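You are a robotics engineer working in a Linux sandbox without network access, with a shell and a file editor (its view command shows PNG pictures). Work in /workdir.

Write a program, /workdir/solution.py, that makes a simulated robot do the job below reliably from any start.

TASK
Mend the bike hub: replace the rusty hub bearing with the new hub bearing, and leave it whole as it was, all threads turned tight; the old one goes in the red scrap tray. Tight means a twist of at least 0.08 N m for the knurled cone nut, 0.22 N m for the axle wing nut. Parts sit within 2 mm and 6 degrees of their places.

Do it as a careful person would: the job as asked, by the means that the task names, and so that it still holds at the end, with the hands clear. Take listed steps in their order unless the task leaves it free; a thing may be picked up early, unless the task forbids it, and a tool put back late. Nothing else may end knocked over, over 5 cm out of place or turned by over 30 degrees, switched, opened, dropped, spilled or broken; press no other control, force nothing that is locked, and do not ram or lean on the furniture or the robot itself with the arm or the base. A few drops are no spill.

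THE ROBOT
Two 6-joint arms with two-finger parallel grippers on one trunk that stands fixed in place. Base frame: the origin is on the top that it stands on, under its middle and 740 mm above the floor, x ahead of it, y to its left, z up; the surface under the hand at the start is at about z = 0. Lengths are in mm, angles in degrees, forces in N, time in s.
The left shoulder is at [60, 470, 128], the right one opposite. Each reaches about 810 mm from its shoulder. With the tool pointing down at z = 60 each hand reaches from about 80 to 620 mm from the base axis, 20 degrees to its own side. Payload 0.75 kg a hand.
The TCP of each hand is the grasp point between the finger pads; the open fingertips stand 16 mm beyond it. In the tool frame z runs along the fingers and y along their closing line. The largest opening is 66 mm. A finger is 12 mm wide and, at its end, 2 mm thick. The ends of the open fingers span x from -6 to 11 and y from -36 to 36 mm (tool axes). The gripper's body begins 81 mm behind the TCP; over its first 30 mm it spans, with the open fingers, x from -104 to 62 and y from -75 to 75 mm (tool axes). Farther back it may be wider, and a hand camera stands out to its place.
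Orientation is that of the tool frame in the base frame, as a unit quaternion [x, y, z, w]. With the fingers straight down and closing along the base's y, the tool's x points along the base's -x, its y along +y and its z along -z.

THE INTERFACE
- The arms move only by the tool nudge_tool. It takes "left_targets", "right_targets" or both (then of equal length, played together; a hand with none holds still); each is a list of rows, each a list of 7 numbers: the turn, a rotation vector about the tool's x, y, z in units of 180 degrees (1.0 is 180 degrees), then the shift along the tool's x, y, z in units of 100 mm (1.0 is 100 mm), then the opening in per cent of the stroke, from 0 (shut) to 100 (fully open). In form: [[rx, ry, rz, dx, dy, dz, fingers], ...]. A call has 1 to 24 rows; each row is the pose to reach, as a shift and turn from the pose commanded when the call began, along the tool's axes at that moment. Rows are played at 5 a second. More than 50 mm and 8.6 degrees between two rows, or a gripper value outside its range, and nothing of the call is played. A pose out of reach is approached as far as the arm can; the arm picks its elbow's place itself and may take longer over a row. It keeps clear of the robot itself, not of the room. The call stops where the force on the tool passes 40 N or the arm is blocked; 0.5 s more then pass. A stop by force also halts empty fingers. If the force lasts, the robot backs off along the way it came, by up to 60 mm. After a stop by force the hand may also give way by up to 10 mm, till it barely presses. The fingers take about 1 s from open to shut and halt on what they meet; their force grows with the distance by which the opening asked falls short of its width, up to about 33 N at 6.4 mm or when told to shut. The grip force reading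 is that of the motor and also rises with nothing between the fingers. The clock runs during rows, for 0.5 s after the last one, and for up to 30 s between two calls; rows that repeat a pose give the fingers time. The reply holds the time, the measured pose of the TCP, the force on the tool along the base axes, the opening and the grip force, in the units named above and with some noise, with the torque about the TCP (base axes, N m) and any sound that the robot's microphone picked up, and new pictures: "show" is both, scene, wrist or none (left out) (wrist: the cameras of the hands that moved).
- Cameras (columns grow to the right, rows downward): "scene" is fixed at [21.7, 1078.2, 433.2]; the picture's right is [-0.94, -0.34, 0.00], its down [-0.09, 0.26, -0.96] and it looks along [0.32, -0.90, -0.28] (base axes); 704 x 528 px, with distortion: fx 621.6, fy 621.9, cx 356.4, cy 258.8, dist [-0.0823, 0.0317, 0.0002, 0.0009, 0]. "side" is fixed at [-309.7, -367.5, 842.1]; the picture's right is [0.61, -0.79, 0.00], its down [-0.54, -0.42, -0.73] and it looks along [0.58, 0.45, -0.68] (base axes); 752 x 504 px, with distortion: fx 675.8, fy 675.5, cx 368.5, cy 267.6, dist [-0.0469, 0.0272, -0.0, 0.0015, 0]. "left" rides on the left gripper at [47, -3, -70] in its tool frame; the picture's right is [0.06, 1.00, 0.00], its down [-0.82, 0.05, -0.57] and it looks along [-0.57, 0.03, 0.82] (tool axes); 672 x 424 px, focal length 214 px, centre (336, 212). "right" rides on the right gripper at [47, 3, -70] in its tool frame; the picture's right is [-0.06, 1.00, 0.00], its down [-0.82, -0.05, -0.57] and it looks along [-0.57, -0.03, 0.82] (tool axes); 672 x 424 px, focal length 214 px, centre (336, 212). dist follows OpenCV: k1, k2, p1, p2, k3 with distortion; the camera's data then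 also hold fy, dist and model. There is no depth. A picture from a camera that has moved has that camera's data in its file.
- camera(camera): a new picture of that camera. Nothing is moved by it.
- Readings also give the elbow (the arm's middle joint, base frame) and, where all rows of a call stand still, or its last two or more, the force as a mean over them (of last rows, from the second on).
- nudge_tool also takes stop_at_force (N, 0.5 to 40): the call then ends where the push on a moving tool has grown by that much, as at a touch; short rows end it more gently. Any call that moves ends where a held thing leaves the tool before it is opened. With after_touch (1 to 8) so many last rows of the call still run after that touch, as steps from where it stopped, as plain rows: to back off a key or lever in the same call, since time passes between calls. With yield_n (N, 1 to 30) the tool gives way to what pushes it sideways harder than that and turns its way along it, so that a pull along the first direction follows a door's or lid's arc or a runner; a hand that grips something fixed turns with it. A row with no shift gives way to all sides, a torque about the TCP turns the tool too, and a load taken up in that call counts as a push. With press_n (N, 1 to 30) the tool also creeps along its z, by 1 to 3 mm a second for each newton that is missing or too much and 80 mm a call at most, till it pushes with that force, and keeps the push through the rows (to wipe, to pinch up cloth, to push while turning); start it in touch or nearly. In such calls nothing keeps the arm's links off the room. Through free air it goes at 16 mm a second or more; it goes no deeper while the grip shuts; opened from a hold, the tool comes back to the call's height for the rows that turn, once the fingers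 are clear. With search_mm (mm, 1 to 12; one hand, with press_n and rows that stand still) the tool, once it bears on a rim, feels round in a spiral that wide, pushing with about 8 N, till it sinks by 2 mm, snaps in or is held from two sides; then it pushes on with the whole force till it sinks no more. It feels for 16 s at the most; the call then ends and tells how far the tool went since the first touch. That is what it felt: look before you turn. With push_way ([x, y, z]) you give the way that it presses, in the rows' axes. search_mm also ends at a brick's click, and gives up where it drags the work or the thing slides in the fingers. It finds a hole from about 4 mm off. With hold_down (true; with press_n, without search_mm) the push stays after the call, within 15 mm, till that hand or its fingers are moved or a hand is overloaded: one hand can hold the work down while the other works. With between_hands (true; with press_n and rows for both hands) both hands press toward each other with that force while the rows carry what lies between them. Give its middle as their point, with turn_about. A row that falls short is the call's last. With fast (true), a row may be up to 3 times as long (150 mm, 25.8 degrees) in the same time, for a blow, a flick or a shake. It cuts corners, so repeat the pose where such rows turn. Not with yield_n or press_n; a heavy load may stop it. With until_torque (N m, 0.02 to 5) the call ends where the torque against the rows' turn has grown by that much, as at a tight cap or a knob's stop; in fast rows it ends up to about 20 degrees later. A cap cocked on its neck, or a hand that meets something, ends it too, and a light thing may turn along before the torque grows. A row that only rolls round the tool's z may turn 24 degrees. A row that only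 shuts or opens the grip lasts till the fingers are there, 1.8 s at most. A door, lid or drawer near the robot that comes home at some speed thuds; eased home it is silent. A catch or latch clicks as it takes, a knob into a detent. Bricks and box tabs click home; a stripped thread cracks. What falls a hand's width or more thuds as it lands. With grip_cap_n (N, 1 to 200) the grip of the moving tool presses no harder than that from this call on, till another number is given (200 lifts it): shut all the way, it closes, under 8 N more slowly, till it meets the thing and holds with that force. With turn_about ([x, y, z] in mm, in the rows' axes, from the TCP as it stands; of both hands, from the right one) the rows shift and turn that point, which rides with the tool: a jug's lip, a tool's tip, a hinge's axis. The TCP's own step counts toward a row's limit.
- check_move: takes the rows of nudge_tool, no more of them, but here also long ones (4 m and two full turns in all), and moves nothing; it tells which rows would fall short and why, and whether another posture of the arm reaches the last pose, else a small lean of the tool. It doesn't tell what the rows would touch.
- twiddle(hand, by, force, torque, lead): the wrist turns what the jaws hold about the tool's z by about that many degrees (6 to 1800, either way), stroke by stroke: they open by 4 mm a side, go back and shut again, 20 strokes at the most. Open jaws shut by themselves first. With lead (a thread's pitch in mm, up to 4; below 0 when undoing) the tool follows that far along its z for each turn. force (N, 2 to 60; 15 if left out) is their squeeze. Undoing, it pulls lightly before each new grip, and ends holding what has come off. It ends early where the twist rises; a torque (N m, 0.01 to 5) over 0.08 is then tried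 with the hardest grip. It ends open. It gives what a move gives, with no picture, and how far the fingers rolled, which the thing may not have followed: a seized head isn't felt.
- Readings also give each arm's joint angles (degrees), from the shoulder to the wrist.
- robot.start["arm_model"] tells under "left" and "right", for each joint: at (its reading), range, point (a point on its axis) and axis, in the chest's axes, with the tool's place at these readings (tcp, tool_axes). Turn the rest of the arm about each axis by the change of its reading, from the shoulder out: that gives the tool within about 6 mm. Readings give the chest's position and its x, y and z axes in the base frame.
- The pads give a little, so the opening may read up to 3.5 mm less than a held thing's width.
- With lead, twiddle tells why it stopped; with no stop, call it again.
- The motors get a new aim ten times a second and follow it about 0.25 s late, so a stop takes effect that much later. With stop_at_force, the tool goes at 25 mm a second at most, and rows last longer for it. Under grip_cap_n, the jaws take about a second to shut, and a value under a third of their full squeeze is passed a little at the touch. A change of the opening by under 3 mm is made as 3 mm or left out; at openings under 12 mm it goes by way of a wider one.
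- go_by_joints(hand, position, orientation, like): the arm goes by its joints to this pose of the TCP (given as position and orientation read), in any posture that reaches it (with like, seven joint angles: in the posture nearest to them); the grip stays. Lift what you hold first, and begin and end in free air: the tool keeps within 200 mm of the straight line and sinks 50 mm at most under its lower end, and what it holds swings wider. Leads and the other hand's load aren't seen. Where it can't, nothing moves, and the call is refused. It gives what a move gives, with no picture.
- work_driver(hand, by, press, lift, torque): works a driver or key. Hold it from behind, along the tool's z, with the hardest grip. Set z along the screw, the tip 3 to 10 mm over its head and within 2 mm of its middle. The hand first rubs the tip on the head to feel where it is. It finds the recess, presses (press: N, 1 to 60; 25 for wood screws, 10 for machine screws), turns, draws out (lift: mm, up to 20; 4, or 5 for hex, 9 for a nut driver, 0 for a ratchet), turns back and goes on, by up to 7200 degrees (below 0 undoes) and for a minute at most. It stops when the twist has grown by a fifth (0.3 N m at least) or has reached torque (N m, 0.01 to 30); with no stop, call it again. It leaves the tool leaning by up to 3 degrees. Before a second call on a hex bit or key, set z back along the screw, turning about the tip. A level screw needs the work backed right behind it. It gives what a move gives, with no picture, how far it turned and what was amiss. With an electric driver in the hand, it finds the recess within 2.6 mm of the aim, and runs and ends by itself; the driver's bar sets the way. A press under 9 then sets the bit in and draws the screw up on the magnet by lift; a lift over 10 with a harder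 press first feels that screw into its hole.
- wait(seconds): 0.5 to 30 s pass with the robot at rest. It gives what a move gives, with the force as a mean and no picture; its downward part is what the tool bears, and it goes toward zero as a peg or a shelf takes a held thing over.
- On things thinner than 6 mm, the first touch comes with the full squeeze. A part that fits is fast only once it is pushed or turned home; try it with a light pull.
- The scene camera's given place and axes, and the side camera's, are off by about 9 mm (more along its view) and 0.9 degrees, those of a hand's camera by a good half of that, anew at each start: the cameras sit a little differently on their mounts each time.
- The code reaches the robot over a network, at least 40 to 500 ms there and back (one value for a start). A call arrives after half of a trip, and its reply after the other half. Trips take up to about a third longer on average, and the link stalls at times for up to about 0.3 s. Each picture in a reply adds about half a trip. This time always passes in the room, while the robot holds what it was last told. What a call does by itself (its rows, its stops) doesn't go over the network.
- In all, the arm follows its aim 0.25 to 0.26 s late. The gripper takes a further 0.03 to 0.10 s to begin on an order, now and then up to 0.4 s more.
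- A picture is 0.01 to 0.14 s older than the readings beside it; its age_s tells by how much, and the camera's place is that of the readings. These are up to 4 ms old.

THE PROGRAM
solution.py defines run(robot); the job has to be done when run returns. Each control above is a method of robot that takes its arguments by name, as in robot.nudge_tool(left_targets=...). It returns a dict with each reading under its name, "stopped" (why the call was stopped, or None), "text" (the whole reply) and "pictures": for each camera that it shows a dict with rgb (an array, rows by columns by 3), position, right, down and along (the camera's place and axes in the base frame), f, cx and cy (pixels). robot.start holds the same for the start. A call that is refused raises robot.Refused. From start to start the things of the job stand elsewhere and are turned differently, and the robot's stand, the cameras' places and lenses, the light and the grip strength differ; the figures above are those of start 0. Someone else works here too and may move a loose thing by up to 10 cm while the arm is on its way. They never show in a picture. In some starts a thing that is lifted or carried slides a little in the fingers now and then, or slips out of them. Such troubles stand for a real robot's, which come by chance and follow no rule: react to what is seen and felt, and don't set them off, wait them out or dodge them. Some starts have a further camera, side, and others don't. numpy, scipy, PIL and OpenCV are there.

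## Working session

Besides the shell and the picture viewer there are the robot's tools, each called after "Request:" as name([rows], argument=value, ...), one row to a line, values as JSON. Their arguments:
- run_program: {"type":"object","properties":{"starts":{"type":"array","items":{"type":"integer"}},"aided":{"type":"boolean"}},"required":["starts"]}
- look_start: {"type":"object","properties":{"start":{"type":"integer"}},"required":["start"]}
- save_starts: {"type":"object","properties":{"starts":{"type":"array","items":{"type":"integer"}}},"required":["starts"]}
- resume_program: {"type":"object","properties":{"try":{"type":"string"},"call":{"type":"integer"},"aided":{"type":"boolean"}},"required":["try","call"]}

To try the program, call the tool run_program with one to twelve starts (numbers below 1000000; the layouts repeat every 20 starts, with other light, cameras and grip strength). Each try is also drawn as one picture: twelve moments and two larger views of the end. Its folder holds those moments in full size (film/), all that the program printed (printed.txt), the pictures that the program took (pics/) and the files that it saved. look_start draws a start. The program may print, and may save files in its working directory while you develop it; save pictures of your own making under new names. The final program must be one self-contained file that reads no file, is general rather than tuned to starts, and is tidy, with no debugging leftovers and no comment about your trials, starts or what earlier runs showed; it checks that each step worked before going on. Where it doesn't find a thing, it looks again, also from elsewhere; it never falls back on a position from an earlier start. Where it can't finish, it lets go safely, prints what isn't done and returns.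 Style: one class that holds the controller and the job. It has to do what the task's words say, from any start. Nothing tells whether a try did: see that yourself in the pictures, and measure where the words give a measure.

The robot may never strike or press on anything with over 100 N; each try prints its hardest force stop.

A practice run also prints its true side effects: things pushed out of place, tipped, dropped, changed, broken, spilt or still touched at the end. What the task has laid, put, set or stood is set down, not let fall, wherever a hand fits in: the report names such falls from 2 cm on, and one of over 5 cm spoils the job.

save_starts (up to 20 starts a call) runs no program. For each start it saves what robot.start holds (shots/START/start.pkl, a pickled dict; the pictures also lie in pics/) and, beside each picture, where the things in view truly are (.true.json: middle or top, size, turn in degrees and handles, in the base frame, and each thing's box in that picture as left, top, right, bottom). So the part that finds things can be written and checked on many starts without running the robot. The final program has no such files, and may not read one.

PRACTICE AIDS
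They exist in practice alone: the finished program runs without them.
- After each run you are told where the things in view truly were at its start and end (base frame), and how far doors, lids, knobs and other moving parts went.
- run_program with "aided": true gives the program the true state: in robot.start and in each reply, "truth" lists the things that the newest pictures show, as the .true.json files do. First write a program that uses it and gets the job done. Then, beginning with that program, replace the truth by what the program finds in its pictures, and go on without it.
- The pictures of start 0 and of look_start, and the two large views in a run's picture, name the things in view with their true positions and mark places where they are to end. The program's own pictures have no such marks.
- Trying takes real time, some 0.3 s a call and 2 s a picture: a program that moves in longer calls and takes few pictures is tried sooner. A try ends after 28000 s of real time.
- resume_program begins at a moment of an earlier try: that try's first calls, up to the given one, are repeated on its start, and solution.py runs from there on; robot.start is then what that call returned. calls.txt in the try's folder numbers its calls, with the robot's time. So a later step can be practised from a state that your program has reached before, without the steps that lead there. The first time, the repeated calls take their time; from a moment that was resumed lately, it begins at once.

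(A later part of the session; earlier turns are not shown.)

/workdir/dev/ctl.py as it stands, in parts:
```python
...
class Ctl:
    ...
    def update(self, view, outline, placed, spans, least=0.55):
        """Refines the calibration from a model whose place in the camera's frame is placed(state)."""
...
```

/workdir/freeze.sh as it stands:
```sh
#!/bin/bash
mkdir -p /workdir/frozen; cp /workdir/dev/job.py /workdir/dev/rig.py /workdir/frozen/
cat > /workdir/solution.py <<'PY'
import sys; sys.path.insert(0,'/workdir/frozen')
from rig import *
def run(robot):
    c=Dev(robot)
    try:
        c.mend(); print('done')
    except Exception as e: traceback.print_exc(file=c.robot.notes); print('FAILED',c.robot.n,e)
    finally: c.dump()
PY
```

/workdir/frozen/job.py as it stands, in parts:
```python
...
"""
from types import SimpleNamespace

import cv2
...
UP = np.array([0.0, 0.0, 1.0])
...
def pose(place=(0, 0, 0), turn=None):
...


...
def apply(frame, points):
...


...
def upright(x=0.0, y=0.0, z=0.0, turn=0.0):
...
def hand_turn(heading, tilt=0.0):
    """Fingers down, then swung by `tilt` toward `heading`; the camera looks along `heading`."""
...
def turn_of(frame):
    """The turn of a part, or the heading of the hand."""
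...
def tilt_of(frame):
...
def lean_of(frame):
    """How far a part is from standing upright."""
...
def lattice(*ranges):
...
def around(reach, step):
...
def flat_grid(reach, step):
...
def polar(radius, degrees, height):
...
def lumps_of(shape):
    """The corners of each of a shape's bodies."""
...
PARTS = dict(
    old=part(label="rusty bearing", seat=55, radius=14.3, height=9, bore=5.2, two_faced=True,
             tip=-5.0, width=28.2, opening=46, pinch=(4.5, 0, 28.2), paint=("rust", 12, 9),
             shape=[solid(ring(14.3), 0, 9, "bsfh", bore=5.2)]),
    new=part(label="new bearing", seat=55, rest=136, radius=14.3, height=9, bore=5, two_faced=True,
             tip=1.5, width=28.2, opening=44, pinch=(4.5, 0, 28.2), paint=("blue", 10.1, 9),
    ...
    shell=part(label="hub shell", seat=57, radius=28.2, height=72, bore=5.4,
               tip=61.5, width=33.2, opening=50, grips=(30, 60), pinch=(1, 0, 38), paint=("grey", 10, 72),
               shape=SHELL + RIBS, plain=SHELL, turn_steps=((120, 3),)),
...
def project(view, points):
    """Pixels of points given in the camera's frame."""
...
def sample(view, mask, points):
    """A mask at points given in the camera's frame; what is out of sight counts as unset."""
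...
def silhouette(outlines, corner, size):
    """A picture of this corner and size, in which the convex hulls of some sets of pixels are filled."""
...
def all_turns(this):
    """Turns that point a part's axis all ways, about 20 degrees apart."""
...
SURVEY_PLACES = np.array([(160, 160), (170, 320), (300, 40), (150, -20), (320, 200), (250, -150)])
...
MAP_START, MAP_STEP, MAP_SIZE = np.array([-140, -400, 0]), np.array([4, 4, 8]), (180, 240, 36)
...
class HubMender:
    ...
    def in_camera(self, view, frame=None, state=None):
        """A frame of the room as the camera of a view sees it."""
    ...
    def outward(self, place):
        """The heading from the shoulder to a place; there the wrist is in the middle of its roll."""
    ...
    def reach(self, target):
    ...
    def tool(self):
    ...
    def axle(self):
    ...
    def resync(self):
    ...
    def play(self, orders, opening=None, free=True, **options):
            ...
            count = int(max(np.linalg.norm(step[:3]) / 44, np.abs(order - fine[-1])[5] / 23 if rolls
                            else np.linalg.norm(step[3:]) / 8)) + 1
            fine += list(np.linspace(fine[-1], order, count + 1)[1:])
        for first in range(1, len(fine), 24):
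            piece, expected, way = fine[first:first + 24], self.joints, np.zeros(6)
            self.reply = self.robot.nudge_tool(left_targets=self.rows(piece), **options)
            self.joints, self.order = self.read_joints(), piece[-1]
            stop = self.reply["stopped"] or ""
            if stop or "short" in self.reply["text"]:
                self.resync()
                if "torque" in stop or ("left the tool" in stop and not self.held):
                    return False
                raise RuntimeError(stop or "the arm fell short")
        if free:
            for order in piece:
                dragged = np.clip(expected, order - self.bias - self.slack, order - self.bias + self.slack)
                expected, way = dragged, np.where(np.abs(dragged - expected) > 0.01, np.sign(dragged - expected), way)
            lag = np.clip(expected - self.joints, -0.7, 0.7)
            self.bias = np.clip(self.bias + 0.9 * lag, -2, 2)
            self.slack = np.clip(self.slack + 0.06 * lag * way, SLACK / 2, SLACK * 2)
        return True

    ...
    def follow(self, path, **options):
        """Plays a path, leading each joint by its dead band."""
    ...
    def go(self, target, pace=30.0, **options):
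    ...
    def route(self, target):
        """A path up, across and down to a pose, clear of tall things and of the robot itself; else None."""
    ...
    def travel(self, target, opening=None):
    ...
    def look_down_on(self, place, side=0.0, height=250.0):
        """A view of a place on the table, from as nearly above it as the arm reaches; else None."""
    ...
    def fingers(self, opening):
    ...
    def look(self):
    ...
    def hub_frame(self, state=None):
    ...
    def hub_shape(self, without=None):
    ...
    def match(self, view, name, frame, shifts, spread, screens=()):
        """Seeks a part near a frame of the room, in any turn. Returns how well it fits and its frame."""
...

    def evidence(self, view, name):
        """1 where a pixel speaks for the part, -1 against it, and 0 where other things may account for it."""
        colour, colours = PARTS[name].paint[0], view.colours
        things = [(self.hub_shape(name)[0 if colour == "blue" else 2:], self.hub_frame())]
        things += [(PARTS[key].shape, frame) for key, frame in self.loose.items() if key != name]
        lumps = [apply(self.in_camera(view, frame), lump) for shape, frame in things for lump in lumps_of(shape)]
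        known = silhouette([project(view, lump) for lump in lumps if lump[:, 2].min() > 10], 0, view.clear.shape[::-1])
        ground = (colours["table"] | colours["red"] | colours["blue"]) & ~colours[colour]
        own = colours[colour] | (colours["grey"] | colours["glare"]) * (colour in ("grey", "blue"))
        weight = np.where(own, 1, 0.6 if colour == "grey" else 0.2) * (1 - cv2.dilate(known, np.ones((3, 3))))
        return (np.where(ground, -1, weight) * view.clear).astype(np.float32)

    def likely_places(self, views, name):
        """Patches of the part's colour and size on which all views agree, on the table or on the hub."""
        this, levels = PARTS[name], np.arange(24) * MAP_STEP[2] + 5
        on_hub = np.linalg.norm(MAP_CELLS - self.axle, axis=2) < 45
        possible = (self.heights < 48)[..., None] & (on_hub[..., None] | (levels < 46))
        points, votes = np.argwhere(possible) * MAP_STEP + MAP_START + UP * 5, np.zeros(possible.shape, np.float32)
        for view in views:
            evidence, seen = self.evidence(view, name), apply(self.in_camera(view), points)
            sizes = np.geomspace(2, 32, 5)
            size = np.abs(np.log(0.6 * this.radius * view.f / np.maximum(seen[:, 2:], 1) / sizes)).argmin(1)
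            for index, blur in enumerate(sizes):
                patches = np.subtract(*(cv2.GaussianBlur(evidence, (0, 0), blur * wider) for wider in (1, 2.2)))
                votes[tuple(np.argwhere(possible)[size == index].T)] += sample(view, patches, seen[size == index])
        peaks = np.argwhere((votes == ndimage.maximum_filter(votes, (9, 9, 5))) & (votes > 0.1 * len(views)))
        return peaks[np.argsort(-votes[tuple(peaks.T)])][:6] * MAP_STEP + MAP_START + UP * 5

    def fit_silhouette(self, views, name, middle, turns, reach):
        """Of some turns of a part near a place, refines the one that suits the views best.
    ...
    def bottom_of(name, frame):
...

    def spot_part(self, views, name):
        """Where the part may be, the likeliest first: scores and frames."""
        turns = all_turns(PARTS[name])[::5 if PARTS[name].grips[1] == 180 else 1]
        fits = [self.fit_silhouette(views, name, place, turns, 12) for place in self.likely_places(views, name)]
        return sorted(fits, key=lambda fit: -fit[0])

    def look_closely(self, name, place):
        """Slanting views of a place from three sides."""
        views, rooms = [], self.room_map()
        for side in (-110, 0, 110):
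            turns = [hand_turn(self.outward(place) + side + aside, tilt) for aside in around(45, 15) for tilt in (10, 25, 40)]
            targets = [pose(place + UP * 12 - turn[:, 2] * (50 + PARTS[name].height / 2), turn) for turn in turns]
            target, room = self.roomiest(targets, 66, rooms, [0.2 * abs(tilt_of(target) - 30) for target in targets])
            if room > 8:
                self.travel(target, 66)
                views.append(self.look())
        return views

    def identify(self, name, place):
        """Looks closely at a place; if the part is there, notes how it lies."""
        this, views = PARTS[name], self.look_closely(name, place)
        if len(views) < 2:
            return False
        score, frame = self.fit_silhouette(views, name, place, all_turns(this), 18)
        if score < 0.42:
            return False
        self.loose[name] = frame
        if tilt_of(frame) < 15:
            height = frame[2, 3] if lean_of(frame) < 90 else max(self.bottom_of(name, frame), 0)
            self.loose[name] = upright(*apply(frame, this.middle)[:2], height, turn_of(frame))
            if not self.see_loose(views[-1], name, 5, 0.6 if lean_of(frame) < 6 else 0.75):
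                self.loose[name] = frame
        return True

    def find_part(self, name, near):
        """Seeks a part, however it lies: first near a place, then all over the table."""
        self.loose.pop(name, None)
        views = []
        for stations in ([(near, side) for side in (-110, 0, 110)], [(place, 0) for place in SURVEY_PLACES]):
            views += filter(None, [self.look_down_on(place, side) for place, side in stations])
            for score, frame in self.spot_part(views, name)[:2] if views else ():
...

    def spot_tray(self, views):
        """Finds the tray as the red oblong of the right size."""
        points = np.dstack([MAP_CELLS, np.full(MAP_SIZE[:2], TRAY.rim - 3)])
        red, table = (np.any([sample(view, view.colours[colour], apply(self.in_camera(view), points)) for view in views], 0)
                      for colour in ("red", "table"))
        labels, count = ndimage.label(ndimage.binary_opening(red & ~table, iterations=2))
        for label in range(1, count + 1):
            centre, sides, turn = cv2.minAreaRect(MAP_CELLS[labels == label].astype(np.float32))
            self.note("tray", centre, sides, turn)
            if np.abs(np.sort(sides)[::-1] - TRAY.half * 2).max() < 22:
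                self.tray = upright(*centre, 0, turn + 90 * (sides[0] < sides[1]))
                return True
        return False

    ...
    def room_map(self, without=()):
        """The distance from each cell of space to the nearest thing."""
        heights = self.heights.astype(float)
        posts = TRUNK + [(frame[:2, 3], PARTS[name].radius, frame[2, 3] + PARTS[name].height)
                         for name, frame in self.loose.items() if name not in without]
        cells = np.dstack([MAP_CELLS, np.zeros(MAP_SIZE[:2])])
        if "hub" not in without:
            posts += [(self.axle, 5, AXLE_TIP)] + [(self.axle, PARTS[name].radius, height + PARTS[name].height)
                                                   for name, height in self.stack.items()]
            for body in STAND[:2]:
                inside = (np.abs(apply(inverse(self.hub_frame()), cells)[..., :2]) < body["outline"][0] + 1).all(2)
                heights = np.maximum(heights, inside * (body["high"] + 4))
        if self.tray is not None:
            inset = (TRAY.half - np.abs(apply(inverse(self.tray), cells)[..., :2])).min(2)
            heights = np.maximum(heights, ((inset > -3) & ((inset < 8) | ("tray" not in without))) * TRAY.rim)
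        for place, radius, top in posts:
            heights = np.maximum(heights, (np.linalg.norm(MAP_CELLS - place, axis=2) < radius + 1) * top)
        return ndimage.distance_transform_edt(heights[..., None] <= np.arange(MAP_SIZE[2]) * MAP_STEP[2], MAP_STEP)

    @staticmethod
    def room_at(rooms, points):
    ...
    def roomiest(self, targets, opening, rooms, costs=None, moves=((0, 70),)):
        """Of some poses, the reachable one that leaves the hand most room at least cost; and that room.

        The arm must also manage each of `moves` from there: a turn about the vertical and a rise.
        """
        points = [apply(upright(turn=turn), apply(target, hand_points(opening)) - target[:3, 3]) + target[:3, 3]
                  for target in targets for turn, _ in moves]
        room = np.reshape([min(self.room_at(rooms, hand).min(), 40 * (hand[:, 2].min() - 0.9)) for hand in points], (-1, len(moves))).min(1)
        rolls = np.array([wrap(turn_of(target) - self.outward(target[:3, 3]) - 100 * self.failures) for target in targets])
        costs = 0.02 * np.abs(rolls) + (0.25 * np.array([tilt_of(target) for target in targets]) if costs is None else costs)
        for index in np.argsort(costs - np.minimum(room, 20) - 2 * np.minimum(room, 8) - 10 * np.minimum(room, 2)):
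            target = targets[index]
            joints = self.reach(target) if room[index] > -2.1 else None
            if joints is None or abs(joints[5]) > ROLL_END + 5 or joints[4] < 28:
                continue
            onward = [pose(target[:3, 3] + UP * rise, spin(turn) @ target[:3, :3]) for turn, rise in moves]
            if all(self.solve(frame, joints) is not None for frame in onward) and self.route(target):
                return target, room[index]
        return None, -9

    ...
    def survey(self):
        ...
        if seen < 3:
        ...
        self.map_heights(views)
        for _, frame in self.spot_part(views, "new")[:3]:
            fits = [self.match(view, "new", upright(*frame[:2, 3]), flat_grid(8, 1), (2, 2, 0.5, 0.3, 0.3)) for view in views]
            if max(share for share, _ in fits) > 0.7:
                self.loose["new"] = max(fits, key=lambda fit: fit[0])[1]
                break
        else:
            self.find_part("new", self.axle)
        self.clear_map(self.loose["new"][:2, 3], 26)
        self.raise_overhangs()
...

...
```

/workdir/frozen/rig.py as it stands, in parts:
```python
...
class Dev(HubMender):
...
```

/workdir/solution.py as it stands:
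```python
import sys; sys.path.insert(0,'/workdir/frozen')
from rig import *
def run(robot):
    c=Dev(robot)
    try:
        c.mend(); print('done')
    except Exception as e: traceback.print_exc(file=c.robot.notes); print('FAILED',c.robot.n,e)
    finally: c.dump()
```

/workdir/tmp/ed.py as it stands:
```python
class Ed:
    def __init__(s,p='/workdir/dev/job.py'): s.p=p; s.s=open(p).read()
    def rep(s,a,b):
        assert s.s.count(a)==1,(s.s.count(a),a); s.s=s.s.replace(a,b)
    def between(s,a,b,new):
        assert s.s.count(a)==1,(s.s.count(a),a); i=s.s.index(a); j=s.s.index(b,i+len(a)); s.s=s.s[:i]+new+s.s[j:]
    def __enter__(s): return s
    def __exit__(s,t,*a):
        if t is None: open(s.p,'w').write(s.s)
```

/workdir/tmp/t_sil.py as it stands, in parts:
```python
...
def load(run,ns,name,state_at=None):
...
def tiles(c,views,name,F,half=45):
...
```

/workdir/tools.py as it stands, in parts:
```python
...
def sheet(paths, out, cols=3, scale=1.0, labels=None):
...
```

View /workdir/tmp/a.png

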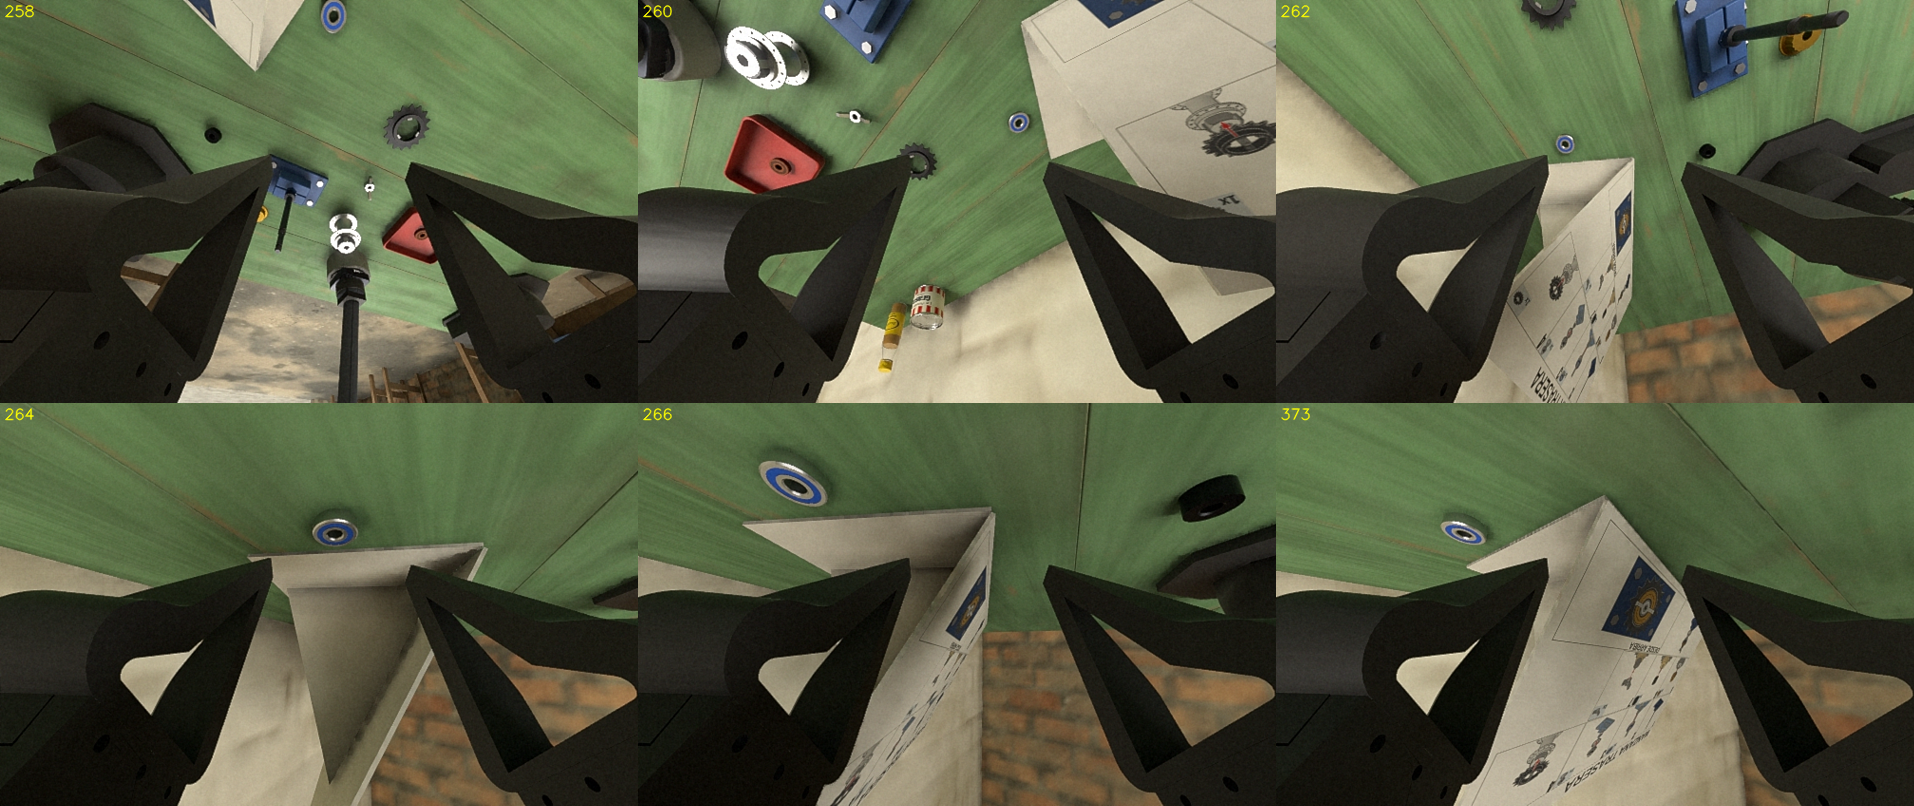

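View /workdir/tmp/b.png

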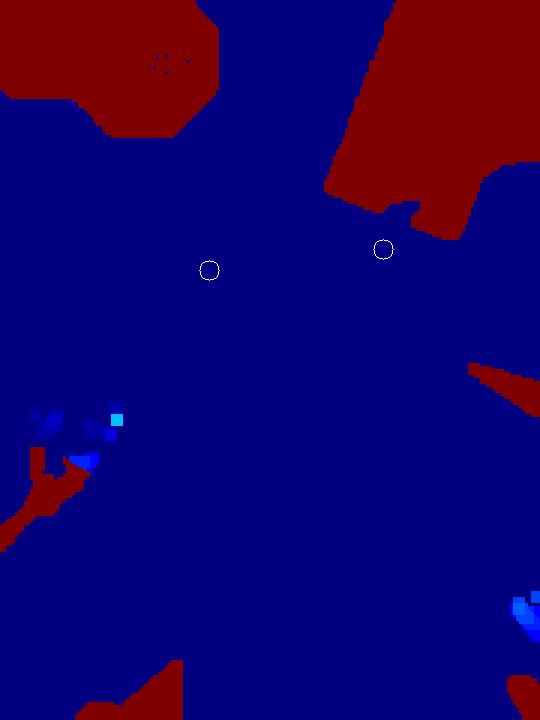

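```bash
cd /workdir; cat > tmp/e3.py <<'EOF'
import sys; sys.path.insert(0,'/workdir/tmp')
from ed import Ed
with Ed() as e:
    e.rep('from types import SimpleNamespace\n','import re\nfrom types import SimpleNamespace\n')
    e.rep('tip=61.5, width=33.2','tip=63.2, width=33.2')
    e.rep('''            if stop or "short" in self.reply["text"]:
                self.resync()
                if "torque" in stop or ("left the tool" in stop and not self.held):
                    return False
                raise RuntimeError(stop or "the arm fell short")
        if free:
''','''            short = np.array(re.findall(r"short by ([\\d.]+) mm and ([\\d.]+) degrees", self.reply["text"]), float)
            if stop or short.size:
                self.resync()
                if "torque" in stop or ("left the tool" in stop and not self.held):
                    return False
                if stop or short.max() > 8:
                    raise RuntimeError(stop or "the arm fell short")
                free = False
        if free:
''')
    e.between('    def evidence(self, view, name):','    def likely_places','''    def evidence(self, view, name):
        """1 where a pixel speaks for the part, -1 against it, and 0 where other things may account for it."""
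        colour, colours = PARTS[name].paint[0], view.colours
        things = [(self.hub_shape(name)[0 if colour == "blue" else 2:], self.hub_frame())]
        things += [(PARTS[key].shape, frame) for key, frame in self.loose.items() if key != name]
        lumps = [apply(self.in_camera(view, frame), lump) for shape, frame in things for lump in lumps_of(shape)]
        known = silhouette([project(view, lump) for lump in lumps if lump[:, 2].min() > 10], 0, view.clear.shape[::-1])
        known = cv2.dilate(known, np.ones((3, 3))) > 0
        ground = (colours["table"] | colours["red"] | colours["blue"] | colours["gold"] & known) & ~colours[colour]
        if colour == "gold":
            weight = np.where(colours["gold"], 1, np.where(known, -0.6, 0.2))
        else:
            own = colours[colour] | (colours["grey"] | colours["glare"]) * (colour != "rust")
            weight = np.where(own, 1, 0.6 if colour == "grey" else 0.2) * ~known
        return (np.where(ground, -1, weight) * view.clear).astype(np.float32)

''')
    e.rep('''        possible = (self.heights < 48)[..., None] & (on_hub[..., None] | (levels < 46))
''','''        free = ndimage.maximum_filter(self.heights, 5) < 48
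        possible = free[..., None] & (on_hub[..., None] | (levels < 46))
''')
    e.between('    def spot_part(self, views, name):','    def spot_tray','''    def spot_part(self, views, name):
        """Where the part may be, the likeliest first: scores and frames."""
        this = PARTS[name]
        turns = all_turns(this)[::5 if this.grips[1] == 180 else 1]
        fits = [self.fit_silhouette(views, name, place, turns, max(12, 0.8 * this.radius)) for place in self.likely_places(views, name)]
        return sorted((fit for fit in fits if self.may_lie(name, fit[1])), key=lambda fit: -fit[0])

    def may_lie(self, name, frame):
        """Whether a part could rest like that: on the table or the hub, and not within something tall."""
        middle = apply(frame, PARTS[name].middle)
        borne = self.bottom_of(name, frame) < 20 or np.linalg.norm(middle[:2] - self.axle) < 65
        return borne and (self.fixed_rooms is None or self.room_at(self.fixed_rooms, middle[None] + UP * 30)[0] > 10)

    def see_standing(self, views, name, place, least):
        """Checks whether the part stands upright on the table near a place; if so, notes where."""
        fits = [self.match(view, name, upright(*place[:2]), flat_grid(8, 1), (2, 2, 1, 0.3, 0.3)) for view in views]
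        share, frame = max(fits, key=lambda fit: fit[0])
        if share > least:
            self.loose[name] = frame
        return share > least

    def look_closely(self, name, place):
        """Slanting views of a place from three sides, from as near as there is room."""
        views, rooms = [], self.room_map()
        for side in (-110, 0, 110):
            choices = lattice(around(45, 15), (10, 25, 40), (50, 80, 120))
            turns = [hand_turn(self.outward(place) + side + aside, tilt) for aside, tilt, _ in choices]
            targets = [pose(place + UP * 12 - turn[:, 2] * (far + PARTS[name].height / 2), turn) for turn, far in zip(turns, choices[:, 2])]
            target, room = self.roomiest(targets, 66, rooms, 0.2 * np.abs(choices[:, 1] - 30) + 0.2 * choices[:, 2])
            if room > 8:
                self.travel(target, 66)
                views.append(self.look())
        return views

    def identify(self, name, place, far_views):
        """Looks closely at a place; if the part is there, notes how it lies."""
        this, views = PARTS[name], self.look_closely(name, place)
        if not views:
            return False
        score, frame = self.fit_silhouette(views + far_views[:3] * (len(views) < 2), name, place, all_turns(this), 18)
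        if score < 0.5 - 0.04 * self.failures or not self.may_lie(name, frame):
            return False
        self.loose[name], middle = frame, apply(frame, this.middle)
        if tilt_of(frame) < 25:
            stood = upright(*middle[:2], max(middle[2] - this.height / 2, 0), turn_of(frame))
            fits = [self.match(view, name, stood, lattice(around(4, 1), around(4, 1), around(3, 1.5)), (2, 2, 1, 0.3, 0.3)) for view in views]
            share, stood = max(fits, key=lambda fit: fit[0])
            if share > (0.6 if lean_of(frame) < 8 else 0.8):
                self.loose[name] = stood
        return True

    def find_part(self, name, near):
        """Seeks a part, however it lies: first near a place, then all over the table."""
        self.loose.pop(name, None)
        views, aside = [], 35 * (self.failures % 3 - 1)
        for stations in ([(near, side + aside) for side in (-110, 0, 110)], [(place, aside) for place in SURVEY_PLACES]):
            views += filter(None, [self.look_down_on(place, side) for place, side in stations])
            for score, frame in self.spot_part(views, name)[:3] if views else ():
                if score > 0.25 and self.identify(name, apply(frame, PARTS[name].middle), views):
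                    return
        raise RuntimeError(f"the {PARTS[name].label} was not found")

''')
    e.rep('''        for _, frame in self.spot_part(views, "new")[:3]:
            fits = [self.match(view, "new", upright(*frame[:2, 3]), flat_grid(8, 1), (2, 2, 0.5, 0.3, 0.3)) for view in views]
            if max(share for share, _ in fits) > 0.7:
                self.loose["new"] = max(fits, key=lambda fit: fit[0])[1]
                break
        else:
            self.find_part("new", self.axle)
''','''        if not any(self.see_standing(views, "new", frame[:3, 3], 0.7) for _, frame in self.spot_part(views, "new")):
            self.find_part("new", self.axle)
''')
    e.rep('''        return ndimage.distance_transform_edt(heights[..., None] <= np.arange(MAP_SIZE[2]) * MAP_STEP[2], MAP_STEP)
''','''        free = heights[..., None] <= np.arange(MAP_SIZE[2]) * MAP_STEP[2]
        depth = np.maximum(ndimage.distance_transform_edt(~free, MAP_STEP) - MAP_STEP[0], 0)
        return ndimage.distance_transform_edt(free, MAP_STEP) - depth
''')
    e.rep('"""The distance from each cell of space to the nearest thing."""','"""The distance from each cell of space to the nearest thing; within things it is negative."""')
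    e.rep('joints = self.reach(target) if room[index] > -2.1 else None','joints = self.reach(target) if room[index] > -3 else None')
EOF
python3 tmp/e3.py; cat > tmp/t_sil2.py <<'EOF'
import sys; sys.path.insert(0,'/workdir/tmp')
from t_sil import *
T=[]
for run,ns,name in (('032_start14',[184,188,190,200,202],'sprocket'),('032_start19',[166,168,170],'cone'),('032_start11',[234,236,238,240],'shell'),('037_start16',[258,260,262],'new')):
    c,views=load(run,ns,name); c.quiet=True; t=time.time()
    fits=c.spot_part(views,name); print(run,'%.1f'%(time.time()-t),[(round(s,2),apply(f,PARTS[name].middle).round().tolist(),round(lean_of(f))) for s,f in fits]); T+=tiles(c,views,name,fits[0][1],55)
sheet(T,'tmp/a.png',8)
EOF
python3 tmp/t_sil2.py
```

```text
032_start14 5.1 [(np.float64(0.29), [170.0, 102.0, 14.0], 11), (np.float64(0.04), [243.0, 124.0, 107.0], 65)]
032_start19 2.8 [(np.float64(0.56), [260.0, 96.0, 166.0], 47), (np.float64(0.13), [495.0, 133.0, 23.0], 102), (np.float64(0.07), [340.0, -109.0, 27.0], 135), (np.float64(0.06), [278.0, 71.0, 70.0], 134), (np.float64(0.06), [304.0, 81.0, 20.0], 50)]
032_start11 6.6 [(np.float64(0.58), [201.0, 306.0, 37.0], 176), (np.float64(0.53), [199.0, 306.0, 40.0], 6)]
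037_start16 1.6 [(np.float64(0.79), [371.0, 229.0, 8.0], 14), (np.float64(0.5), [222.0, 134.0, 15.0], 75), (np.float64(0.36), [113.0, 381.0, 26.0], 49), (np.float64(0.15), [298.0, 93.0, 15.0], 83)]
```

View /workdir/tmp/a.png

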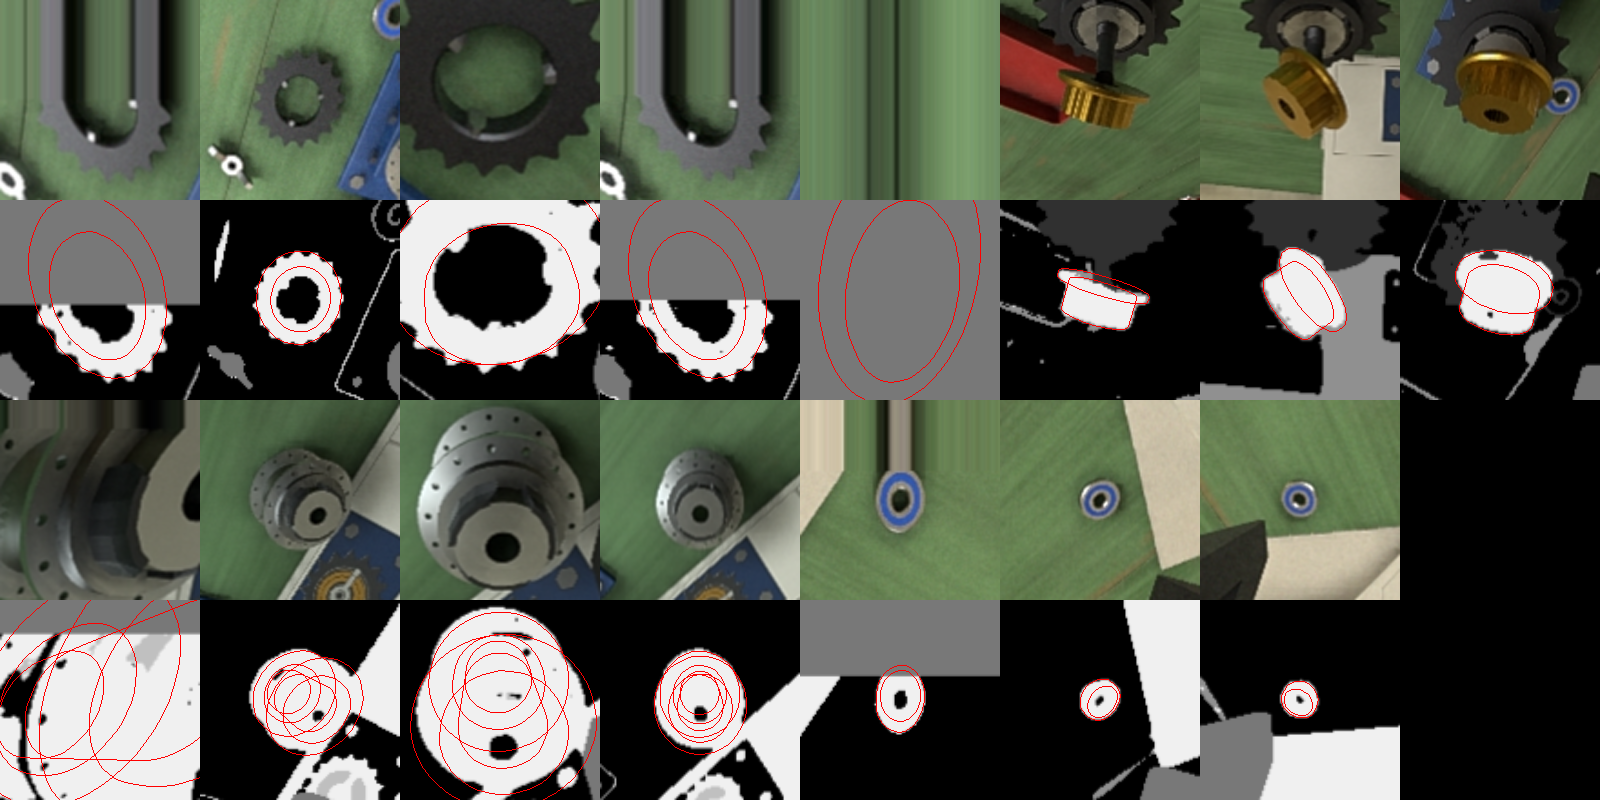

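```bash
cd /workdir; cat > tmp/e4.py <<'EOF'
import sys; sys.path.insert(0,'/workdir/tmp')
from ed import Ed
with Ed() as e:
    e.rep('''    if middle[2] < 50 or (np.abs(project(view, middle) - view.centre) > view.centre).any():
        return 0.0, np.zeros(2)
''','''    if middle[2] < 50 or not sample(view, view.clear, middle):
        return 0.0, np.zeros(2)
''')
    e.rep('''            scores = [np.mean([score for score, _ in fit]) for fit in fits]
''','''            in_sight = sum(sample(view, view.clear, apply(camera, middle)) for view, _, camera in seen)
            scores = [sum(score for score, _ in fit) / max(in_sight, min(len(views), 2)) for fit in fits]
''')
    e.rep('''            results.append((score, pose(middle - turn @ this.middle, turn)))
''','''            frame = pose(middle - turn @ this.middle, turn)
            bottom = self.bottom_of(name, frame)
            afloat = -bottom if np.linalg.norm(middle[:2] - self.axle) < 65 else abs(bottom)
            results.append((score - 0.012 * np.clip(afloat - 2, 0, 15), frame))
''')
    e.rep('''        if tilt_of(frame) < 25:
            stood''','''        if lean_of(frame) < 25:
            stood''')
    e.rep('''            if share > (0.6 if lean_of(frame) < 8 else 0.8):
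                self.loose[name] = stood
''','''            if share > (0.6 if lean_of(frame) < 10 else 0.8):
                self.loose[name] = stood
        self.note("identified", name, apply(self.loose[name], this.middle), lean_of(self.loose[name]), score)
''')
EOF
python3 tmp/e4.py; python3 tmp/t_sil2.py; cat >> dev/rig.py <<'EOF'
class Dropper(Dev):
    """practice only: lets each part fall once per step, to exercise the recovery"""
    phases=('remove','install'); names=None; seed=0
    def note(s,*a):
        Dev.note(s,*a)
        if a[0] in('identified','set down','grip') or a[0]=='TROUBLE':
            key={'old':'rusty','new':'new hub'}.get(a[1],a[1] or 'zzz'); T=[t for t in getattr(s,'truth',[]) if key in t['name']]
            if T: Dev.note(s,'   truth',T[0]['centre'],'tilt',T[0].get('tilt'),'yaw',T[0].get('yaw'))
    def last_view(s):
        if 'truth' in s.reply:
            new={t['name']:t for t in getattr(s,'truth',[])}; new.update({t['name']:t for t in s.reply['truth']}); s.truth=list(new.values())
        return Dev.last_view(s)
    def travel(s,target,opening=None):
        done=s.__dict__.setdefault('dropped',set())
        if s.held and s.steps[0] not in done and s.steps[0][0] in s.phases and (s.names is None or s.held in s.names):
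            done.add(s.steps[0]); rng=np.random.default_rng([s.seed,s.robot.n,int(abs(s.axle[0])*10)])
            if s.steps[0][0]=='remove' and rng.random()<0.6:
                off=polar(rng.uniform(1.5,9),rng.uniform(0,360),-rng.uniform(0,15)); s.go(pose(off)@s.tool); how=off
            else:
                path=s.route(target); k=int(rng.uniform(0.1,0.7)*len(path))+1; s.aimed=s.joints.copy(); s.follow(path[:k]); how='on the way'
            Dev.note(s,'DROP',s.held,how,(s.tool@s.grasp)[:3,3])
            s.fingers(min(s.gap+9,66)); s.fingers(0); raise RuntimeError('dropped for practice')
        return Dev.travel(s,target,opening)
EOF
sed -i 's/c=Dev(robot)/c=CLS(robot)/; s/^PY$/PY\nsed -i "s\/CLS\/${1:-Dev}\/" \/workdir\/solution.py/' freeze.sh; ./freeze.sh Dropper; cat solution.py
```

```text
032_start14 4.8 [(np.float64(0.49), [170.0, 101.0, 13.0], 13), (np.float64(0.06), [259.0, 95.0, 93.0], 47)]
032_start19 3.0 [(np.float64(0.56), [260.0, 96.0, 166.0], 47), (np.float64(0.11), [507.0, 130.0, 21.0], 71), (np.float64(0.06), [278.0, 71.0, 70.0], 134), (np.float64(-0.04), [340.0, -109.0, 27.0], 135), (np.float64(-0.06), [310.0, 84.0, 18.0], 100)]
032_start11 6.5 [(np.float64(0.53), [200.0, 306.0, 40.0], 6), (np.float64(0.53), [199.0, 306.0, 40.0], 6)]
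037_start16 1.5 [(np.float64(0.79), [371.0, 229.0, 8.0], 14), (np.float64(0.42), [113.0, 381.0, 26.0], 49), (np.float64(0.37), [222.0, 134.0, 15.0], 75), (np.float64(0.08), [298.0, 93.0, 15.0], 83)]
import sys; sys.path.insert(0,'/workdir/frozen')
from rig import *
def run(robot):
    c=Dropper(robot)
    try:
        c.mend(); print('done')
    except Exception as e: traceback.print_exc(file=c.robot.notes); print('FAILED',c.robot.n,e)
    finally: c.dump()
```

Request:
run_program(starts=[0,5,13], aided=true)

```text
start 0: the program ran to its end; ended at 1343 s after 821 calls; force stops 0; side effects: none; picture: runs/038_start0/film.png
truly, at the start (base frame, mm): new hub bearing middle [209.0, 139.0, 5.0], turned 115.0 degrees; flanged hub shell middle [260.0, 100.0, 93.0], turned -90.0 degrees; three-lug sprocket middle [260.0, 100.0, 123.0], turned -90.0 degrees; axle spacer middle [260.0, 100.0, 150.0], turned -90.0 degrees; knurled cone nut middle [260.0, 100.0, 137.0], turned -90.0 degrees; axle wing nut middle [260.0, 100.0, 166.0], turned -90.0 degrees; scrap top [255.0, -190.0, 4.0], turned -90.0 degrees; red scrap tray middle [255.0, -190.0, 13.0], turned -90.0 degrees; bike hub leaflet middle [572.0, 400.0, 133.0], turned -104.0 degrees
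truly, at the end (base frame, mm): new hub bearing middle [209.0, 139.0, 5.0], turned 115.0 degrees; flanged hub shell middle [260.0, 100.0, 93.0], turned -90.0 degrees; three-lug sprocket middle [260.0, 100.0, 123.0], turned -90.0 degrees; axle spacer middle [369.0, 148.0, 6.0], turned 180.0 degrees; knurled cone nut middle [260.0, 100.0, 137.0], turned -90.0 degrees; axle wing nut middle [291.0, 242.0, 10.0], turned -90.0 degrees; scrap top [255.0, -190.0, 4.0], turned -90.0 degrees; red scrap tray middle [255.0, -190.0, 13.0], turned -90.0 degrees
FAILED 821 the spacer is not where it was

start 5: the program ran to its end; ended at 2807 s after 1420 calls; force stops 0; side effects: none; picture: runs/038_start5/film.png
truly, at the start (base frame, mm): new hub bearing middle [176.0, 149.0, 5.0], turned -136.0 degrees; flanged hub shell middle [260.0, 200.0, 93.0], turned -90.0 degrees; three-lug sprocket middle [260.0, 200.0, 123.0], turned -90.0 degrees; axle spacer middle [260.0, 200.0, 150.0], turned -90.0 degrees; knurled cone nut middle [260.0, 200.0, 137.0], turned -90.0 degrees; axle wing nut middle [260.0, 200.0, 166.0], turned -90.0 degrees; scrap top [212.0, -24.0, 4.0], turned -42.0 degrees; bike hub leaflet middle [560.0, 450.0, 133.0], turned -90.0 degrees
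truly, at the end (base frame, mm): new hub bearing middle [176.0, 149.0, 5.0], turned -136.0 degrees; flanged hub shell middle [260.0, 200.0, 93.0], turned -90.0 degrees; three-lug sprocket middle [261.0, 207.0, 130.0], turned -89.0 degrees; axle spacer middle [406.0, 176.0, 6.0], turned -161.0 degrees; knurled cone nut middle [151.0, 280.0, 8.0], turned 130.0 degrees; axle wing nut middle [230.0, 345.0, 10.0], turned -1.0 degrees; scrap top [212.0, -24.0, 4.0], turned -42.0 degrees; red scrap tray middle [212.0, -24.0, 13.0], turned -42.0 degrees
FAILED 1420 the sprocket was not found

start 13: the program ran to its end; ended at 990 s after 965 calls; force stops 0; side effects: none; picture: runs/038_start13/film.png
truly, at the start (base frame, mm): new hub bearing middle [195.0, 68.0, 5.0], turned 75.0 degrees; flanged hub shell middle [210.0, 150.0, 93.0], turned -90.0 degrees; three-lug sprocket middle [210.0, 150.0, 123.0], turned -90.0 degrees; axle spacer middle [210.0, 150.0, 150.0], turned -90.0 degrees; knurled cone nut middle [210.0, 150.0, 137.0], turned -90.0 degrees; axle wing nut middle [210.0, 150.0, 166.0], turned -90.0 degrees; scrap top [257.0, -42.0, 4.0], turned -172.0 degrees; bike hub leaflet middle [432.0, 463.0, 133.0], turned -89.0 degrees; red scrap tray middle [257.0, -42.0, 13.0], turned -172.0 degrees; chain oil bottle middle [630.0, -390.0, 80.0], turned -106.0 degrees
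truly, at the end (base frame, mm): new hub bearing middle [195.0, 68.0, 5.0], turned 75.0 degrees; flanged hub shell middle [210.0, 150.0, 93.0], turned -90.0 degrees; three-lug sprocket middle [210.0, 150.0, 123.0], turned -90.0 degrees; axle spacer middle [210.0, 150.0, 150.0], turned -90.0 degrees; knurled cone nut middle [210.0, 150.0, 137.0], turned -90.0 degrees; axle wing nut middle [153.0, 391.0, 10.0], turned 70.0 degrees; scrap top [257.0, -42.0, 4.0], turned -172.0 degrees; red scrap tray middle [257.0, -42.0, 13.0], turned -172.0 degrees; chain oil bottle middle [630.0, -390.0, 80.0], turned -106.0 degrees
FAILED 965 the wing nut was not found
```

```bash
cd /workdir; cat > nt.sh <<'EOF'
#!/bin/bash
# nt.sh run [pattern]
grep -E "${2:-TROUBLE|DROP|identified|truth|grip|set down|MARK}" runs/$1/notes.txt | sed 's/; the commanded.*//; s/  */ /g; s/\.[0-9][0-9]*\([] ]\)/\1/g' | cut -c1-130
EOF
chmod +x nt.sh; for s in 0 13; do echo == $s; ./nt.sh 038_start$s | head -48; done
```

```text
== 0
[13] MARK remove wing 13 t 29 wall 29 cpu 6
[105] DROP wing on the way [312 112 196]
[107] TROUBLE wing dropped for practice
[107] truth [260.0, 99.0, 201] tilt 2 yaw 95.00
[251] TROUBLE wing the wing nut was not found
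[251] truth [300.0, 7.0, 7] tilt 98 yaw 151.00
[309] identified wing [602 186 18] 132 0.42
[309] truth [300.0, 7.0, 7] tilt 98 yaw 151.00
[309] MARK remove wing 309 t 558 wall 563 cpu 119
[309] TROUBLE wing the wing nut is out of reach
[309] truth [300.0, 7.0, 7] tilt 98 yaw 151.00
[334] TROUBLE wing the wing nut was not found
[334] truth [300.0, 7.0, 7] tilt 98 yaw 151.00
[359] identified wing [291 8 8] 105 0.36
[359] truth [300.0, 7.0, 7] tilt 98 yaw 151.00
[359] MARK remove wing 359 t 675 wall 680 cpu 150
[359] grip wing -116 5 100 44 13.35
[359] truth [300.0, 7.0, 7] tilt 98 yaw 151.00
[364] TROUBLE wing the wing nut is not where it was
[364] truth [300.0, 7.0, 7] tilt 98 yaw 151.00
[378] identified wing [292 8 8] 90 0.38
[378] truth [300.0, 7.0, 7] tilt 98 yaw 151.00
[378] MARK remove wing 378 t 730 wall 725 cpu 160
[378] grip wing -118 30 60 44 17.58
[378] truth [300.0, 7.0, 7] tilt 98 yaw 151.00
[396] set down wing [286 242 2] 5 [-4.3, 7.8, 13]
[396] truth [290.0, 247.0, 52] tilt 14 yaw -90.00
[400] MARK remove spacer 400 t 775 wall 765 cpu 164
[400] grip spacer -60 0 133.78
[400] truth [260.0, 100.0, 150] tilt 0 yaw -90.00
[410] DROP spacer on the way [339 158 195]
[412] TROUBLE spacer dropped for practice
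[412] truth [260.0, 101.0, 192] tilt 1 yaw -90.00
[652] TROUBLE spacer the spacer was not found
[652] truth [369.0, 148.0, 6] tilt 0 yaw 180.00
[663] identified spacer [591 183 11] 77 0.49
[663] truth [369.0, 148.0, 6] tilt 0 yaw 180.00
[663] MARK remove spacer 663 t 1072 wall 1097 cpu 243
[663] TROUBLE spacer the spacer is out of reach
[663] truth [369.0, 148.0, 6] tilt 0 yaw 180.00
[689] TROUBLE spacer the spacer was not found
[689] truth [369.0, 148.0, 6] tilt 0 yaw 180.00
[729] TROUBLE spacer the spacer was not found
[729] truth [369.0, 148.0, 6] tilt 0 yaw 180.00
[755] identified spacer [576 180 10] 87 0.50
[755] truth [369.0, 148.0, 6] tilt 0 yaw 180.00
[755] MARK remove spacer 755 t 1231 wall 1232 cpu 263
[755] TROUBLE spacer the spacer is out of reach
== 13
[12] MARK remove wing 12 t 24 wall 26 cpu 6
[85] DROP wing [ -1 8 -10] [215 157 178]
[87] TROUBLE wing dropped for practice
[87] truth [210.0, 150.0, 198] tilt 1 yaw 91.00
[125] TROUBLE wing the wing nut was not found
[125] truth [153.0, 391.0, 10] tilt 0 yaw 70.00
[174] TROUBLE wing the wing nut was not found
[174] truth [153.0, 391.0, 10] tilt 0 yaw 70.00
[211] TROUBLE wing the wing nut was not found
[211] truth [153.0, 391.0, 10] tilt 0 yaw 70.00
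[250] TROUBLE wing the wing nut was not found
[250] truth [153.0, 391.0, 10] tilt 0 yaw 70.00
[298] TROUBLE wing the wing nut was not found
[298] truth [153.0, 391.0, 10] tilt 0 yaw 70.00
[515] TROUBLE wing the wing nut was not found
[515] truth [153.0, 391.0, 10] tilt 0 yaw 70.00
[965] TROUBLE wing the wing nut was not found
[965] truth [153.0, 391.0, 10] tilt 0 yaw 70.00
```

```bash
cd /workdir; ./nt.sh 038_start5 | head -70
```

```text
[12] MARK remove wing 12 t 28 wall 28 cpu 6
[83] DROP wing on the way [235 326 203 ]
[85] TROUBLE wing dropped for practice
[85] truth [260.0, 200.0, 200] tilt 0 yaw 94.00
[124] TROUBLE wing the wing nut was not found
[124] truth [240.0, 322.0, 10] tilt 0 yaw 2.00
[172] TROUBLE wing the wing nut was not found
[172] truth [240.0, 322.0, 10] tilt 0 yaw 2.00
[213] TROUBLE wing the wing nut was not found
[213] truth [240.0, 322.0, 10] tilt 0 yaw 2.00
[230] identified wing [236 324 9] 0 0.36
[230] truth [240.0, 322.0, 10] tilt 0 yaw 2.00
[230] MARK remove wing 230 t 612 wall 561 cpu 96
[230] grip wing 3 0 0 15 10.69
[230] truth [240.0, 322.0, 10] tilt 0 yaw 2.00
[243] set down wing [226 348 -0] 0 [-8.7, 6.8, 35]
[243] truth [228.0, 343.0, 51] tilt 1 yaw -1.00
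[246] MARK remove spacer 246 t 647 wall 592 cpu 98
[246] grip spacer -60 0 130.67
[246] truth [260.0, 200.0, 150] tilt 0 yaw -90.00
[255] DROP spacer [ 8 -3 -11] [265 202 174]
[257] TROUBLE spacer dropped for practice
[257] truth [260.0, 201.0, 193] tilt 1 yaw -90.00
[333] TROUBLE spacer the spacer was not found
[333] truth [336.0, 192.0, 6] tilt 0 yaw -88.00
[393] TROUBLE spacer the spacer was not found
[393] truth [336.0, 192.0, 6] tilt 0 yaw -88.00
[451] TROUBLE spacer the spacer was not found
[451] truth [336.0, 192.0, 6] tilt 0 yaw -88.00
[522] TROUBLE spacer the spacer was not found
[522] truth [336.0, 192.0, 6] tilt 0 yaw -88.00
[581] identified spacer [337 196 12 ] 50 0.31
[581] truth [336.0, 192.0, 6] tilt 0 yaw -88.00
[581] MARK remove spacer 581 t 1611 wall 1314 cpu 163
[581] grip spacer -15 20 70 20 9.85
[581] truth [336.0, 192.0, 6] tilt 0 yaw -88.00
[586] TROUBLE spacer the spacer is not where it was
[586] truth [336.0, 192.0, 6] tilt 0 yaw -88.00
[604] identified spacer [337 194 13] 59 0.30
[604] truth [336.0, 192.0, 6] tilt 0 yaw -88.00
[604] MARK remove spacer 604 t 1682 wall 1364 cpu 166
[604] grip spacer 173 21 80 20 7.30
[604] truth [336.0, 192.0, 6] tilt 0 yaw -88.00
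[610] TROUBLE spacer the spacer is not where it was
[610] truth [336.0, 192.0, 6] tilt 0 yaw -88.00
[627] identified spacer [335 193 11] 42 0.33
[627] truth [336.0, 192.0, 6] tilt 0 yaw -88.00
[627] MARK remove spacer 627 t 1753 wall 1414 cpu 170
[627] grip spacer -16 23 65 20 14.01
[627] truth [336.0, 192.0, 6] tilt 0 yaw -88.00
[642] set down spacer [402 173 6] 23 [-8.8, 10.0, 6]
[642] truth [403.0, 171.0, 50] tilt 19 yaw -163.00
[646] MARK remove cone 646 t 1794 wall 1450 cpu 172
[696] DROP cone [-4 -3 -4] [253 200 183]
[698] TROUBLE cone dropped for practice
[698] truth [260.0, 200.0, 197] tilt 1 yaw -15.00
[757] identified cone [175 86 7] 0 0.72
[757] truth [175.0, 85.0, 8] tilt 0 yaw 38.00
[757] MARK remove cone 757 t 1987 wall 1602 cpu 181
[758] grip cone -45 8 8 28 19.29
[758] truth [175.0, 85.0, 8] tilt 0 yaw 38.00
[774] set down cone [146 281 0] 0 [-3.0, 5.2, 24]
[774] truth [149.0, 279.0, 47] tilt 0 yaw 129.00
[777] MARK remove sprocket 777 t 2024 wall 1636 cpu 183
[777] grip sprocket -60 0 122.84
[777] truth [260.0, 200.0, 123] tilt 0 yaw -90.00
[786] DROP sprocket [-0 8 -2] [258 214 185]
[788] TROUBLE sprocket dropped for practice
[788] truth [261.0, 201.0, 195] tilt 0 yaw -89.00
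[817] TROUBLE sprocket the sprocket was not found
```

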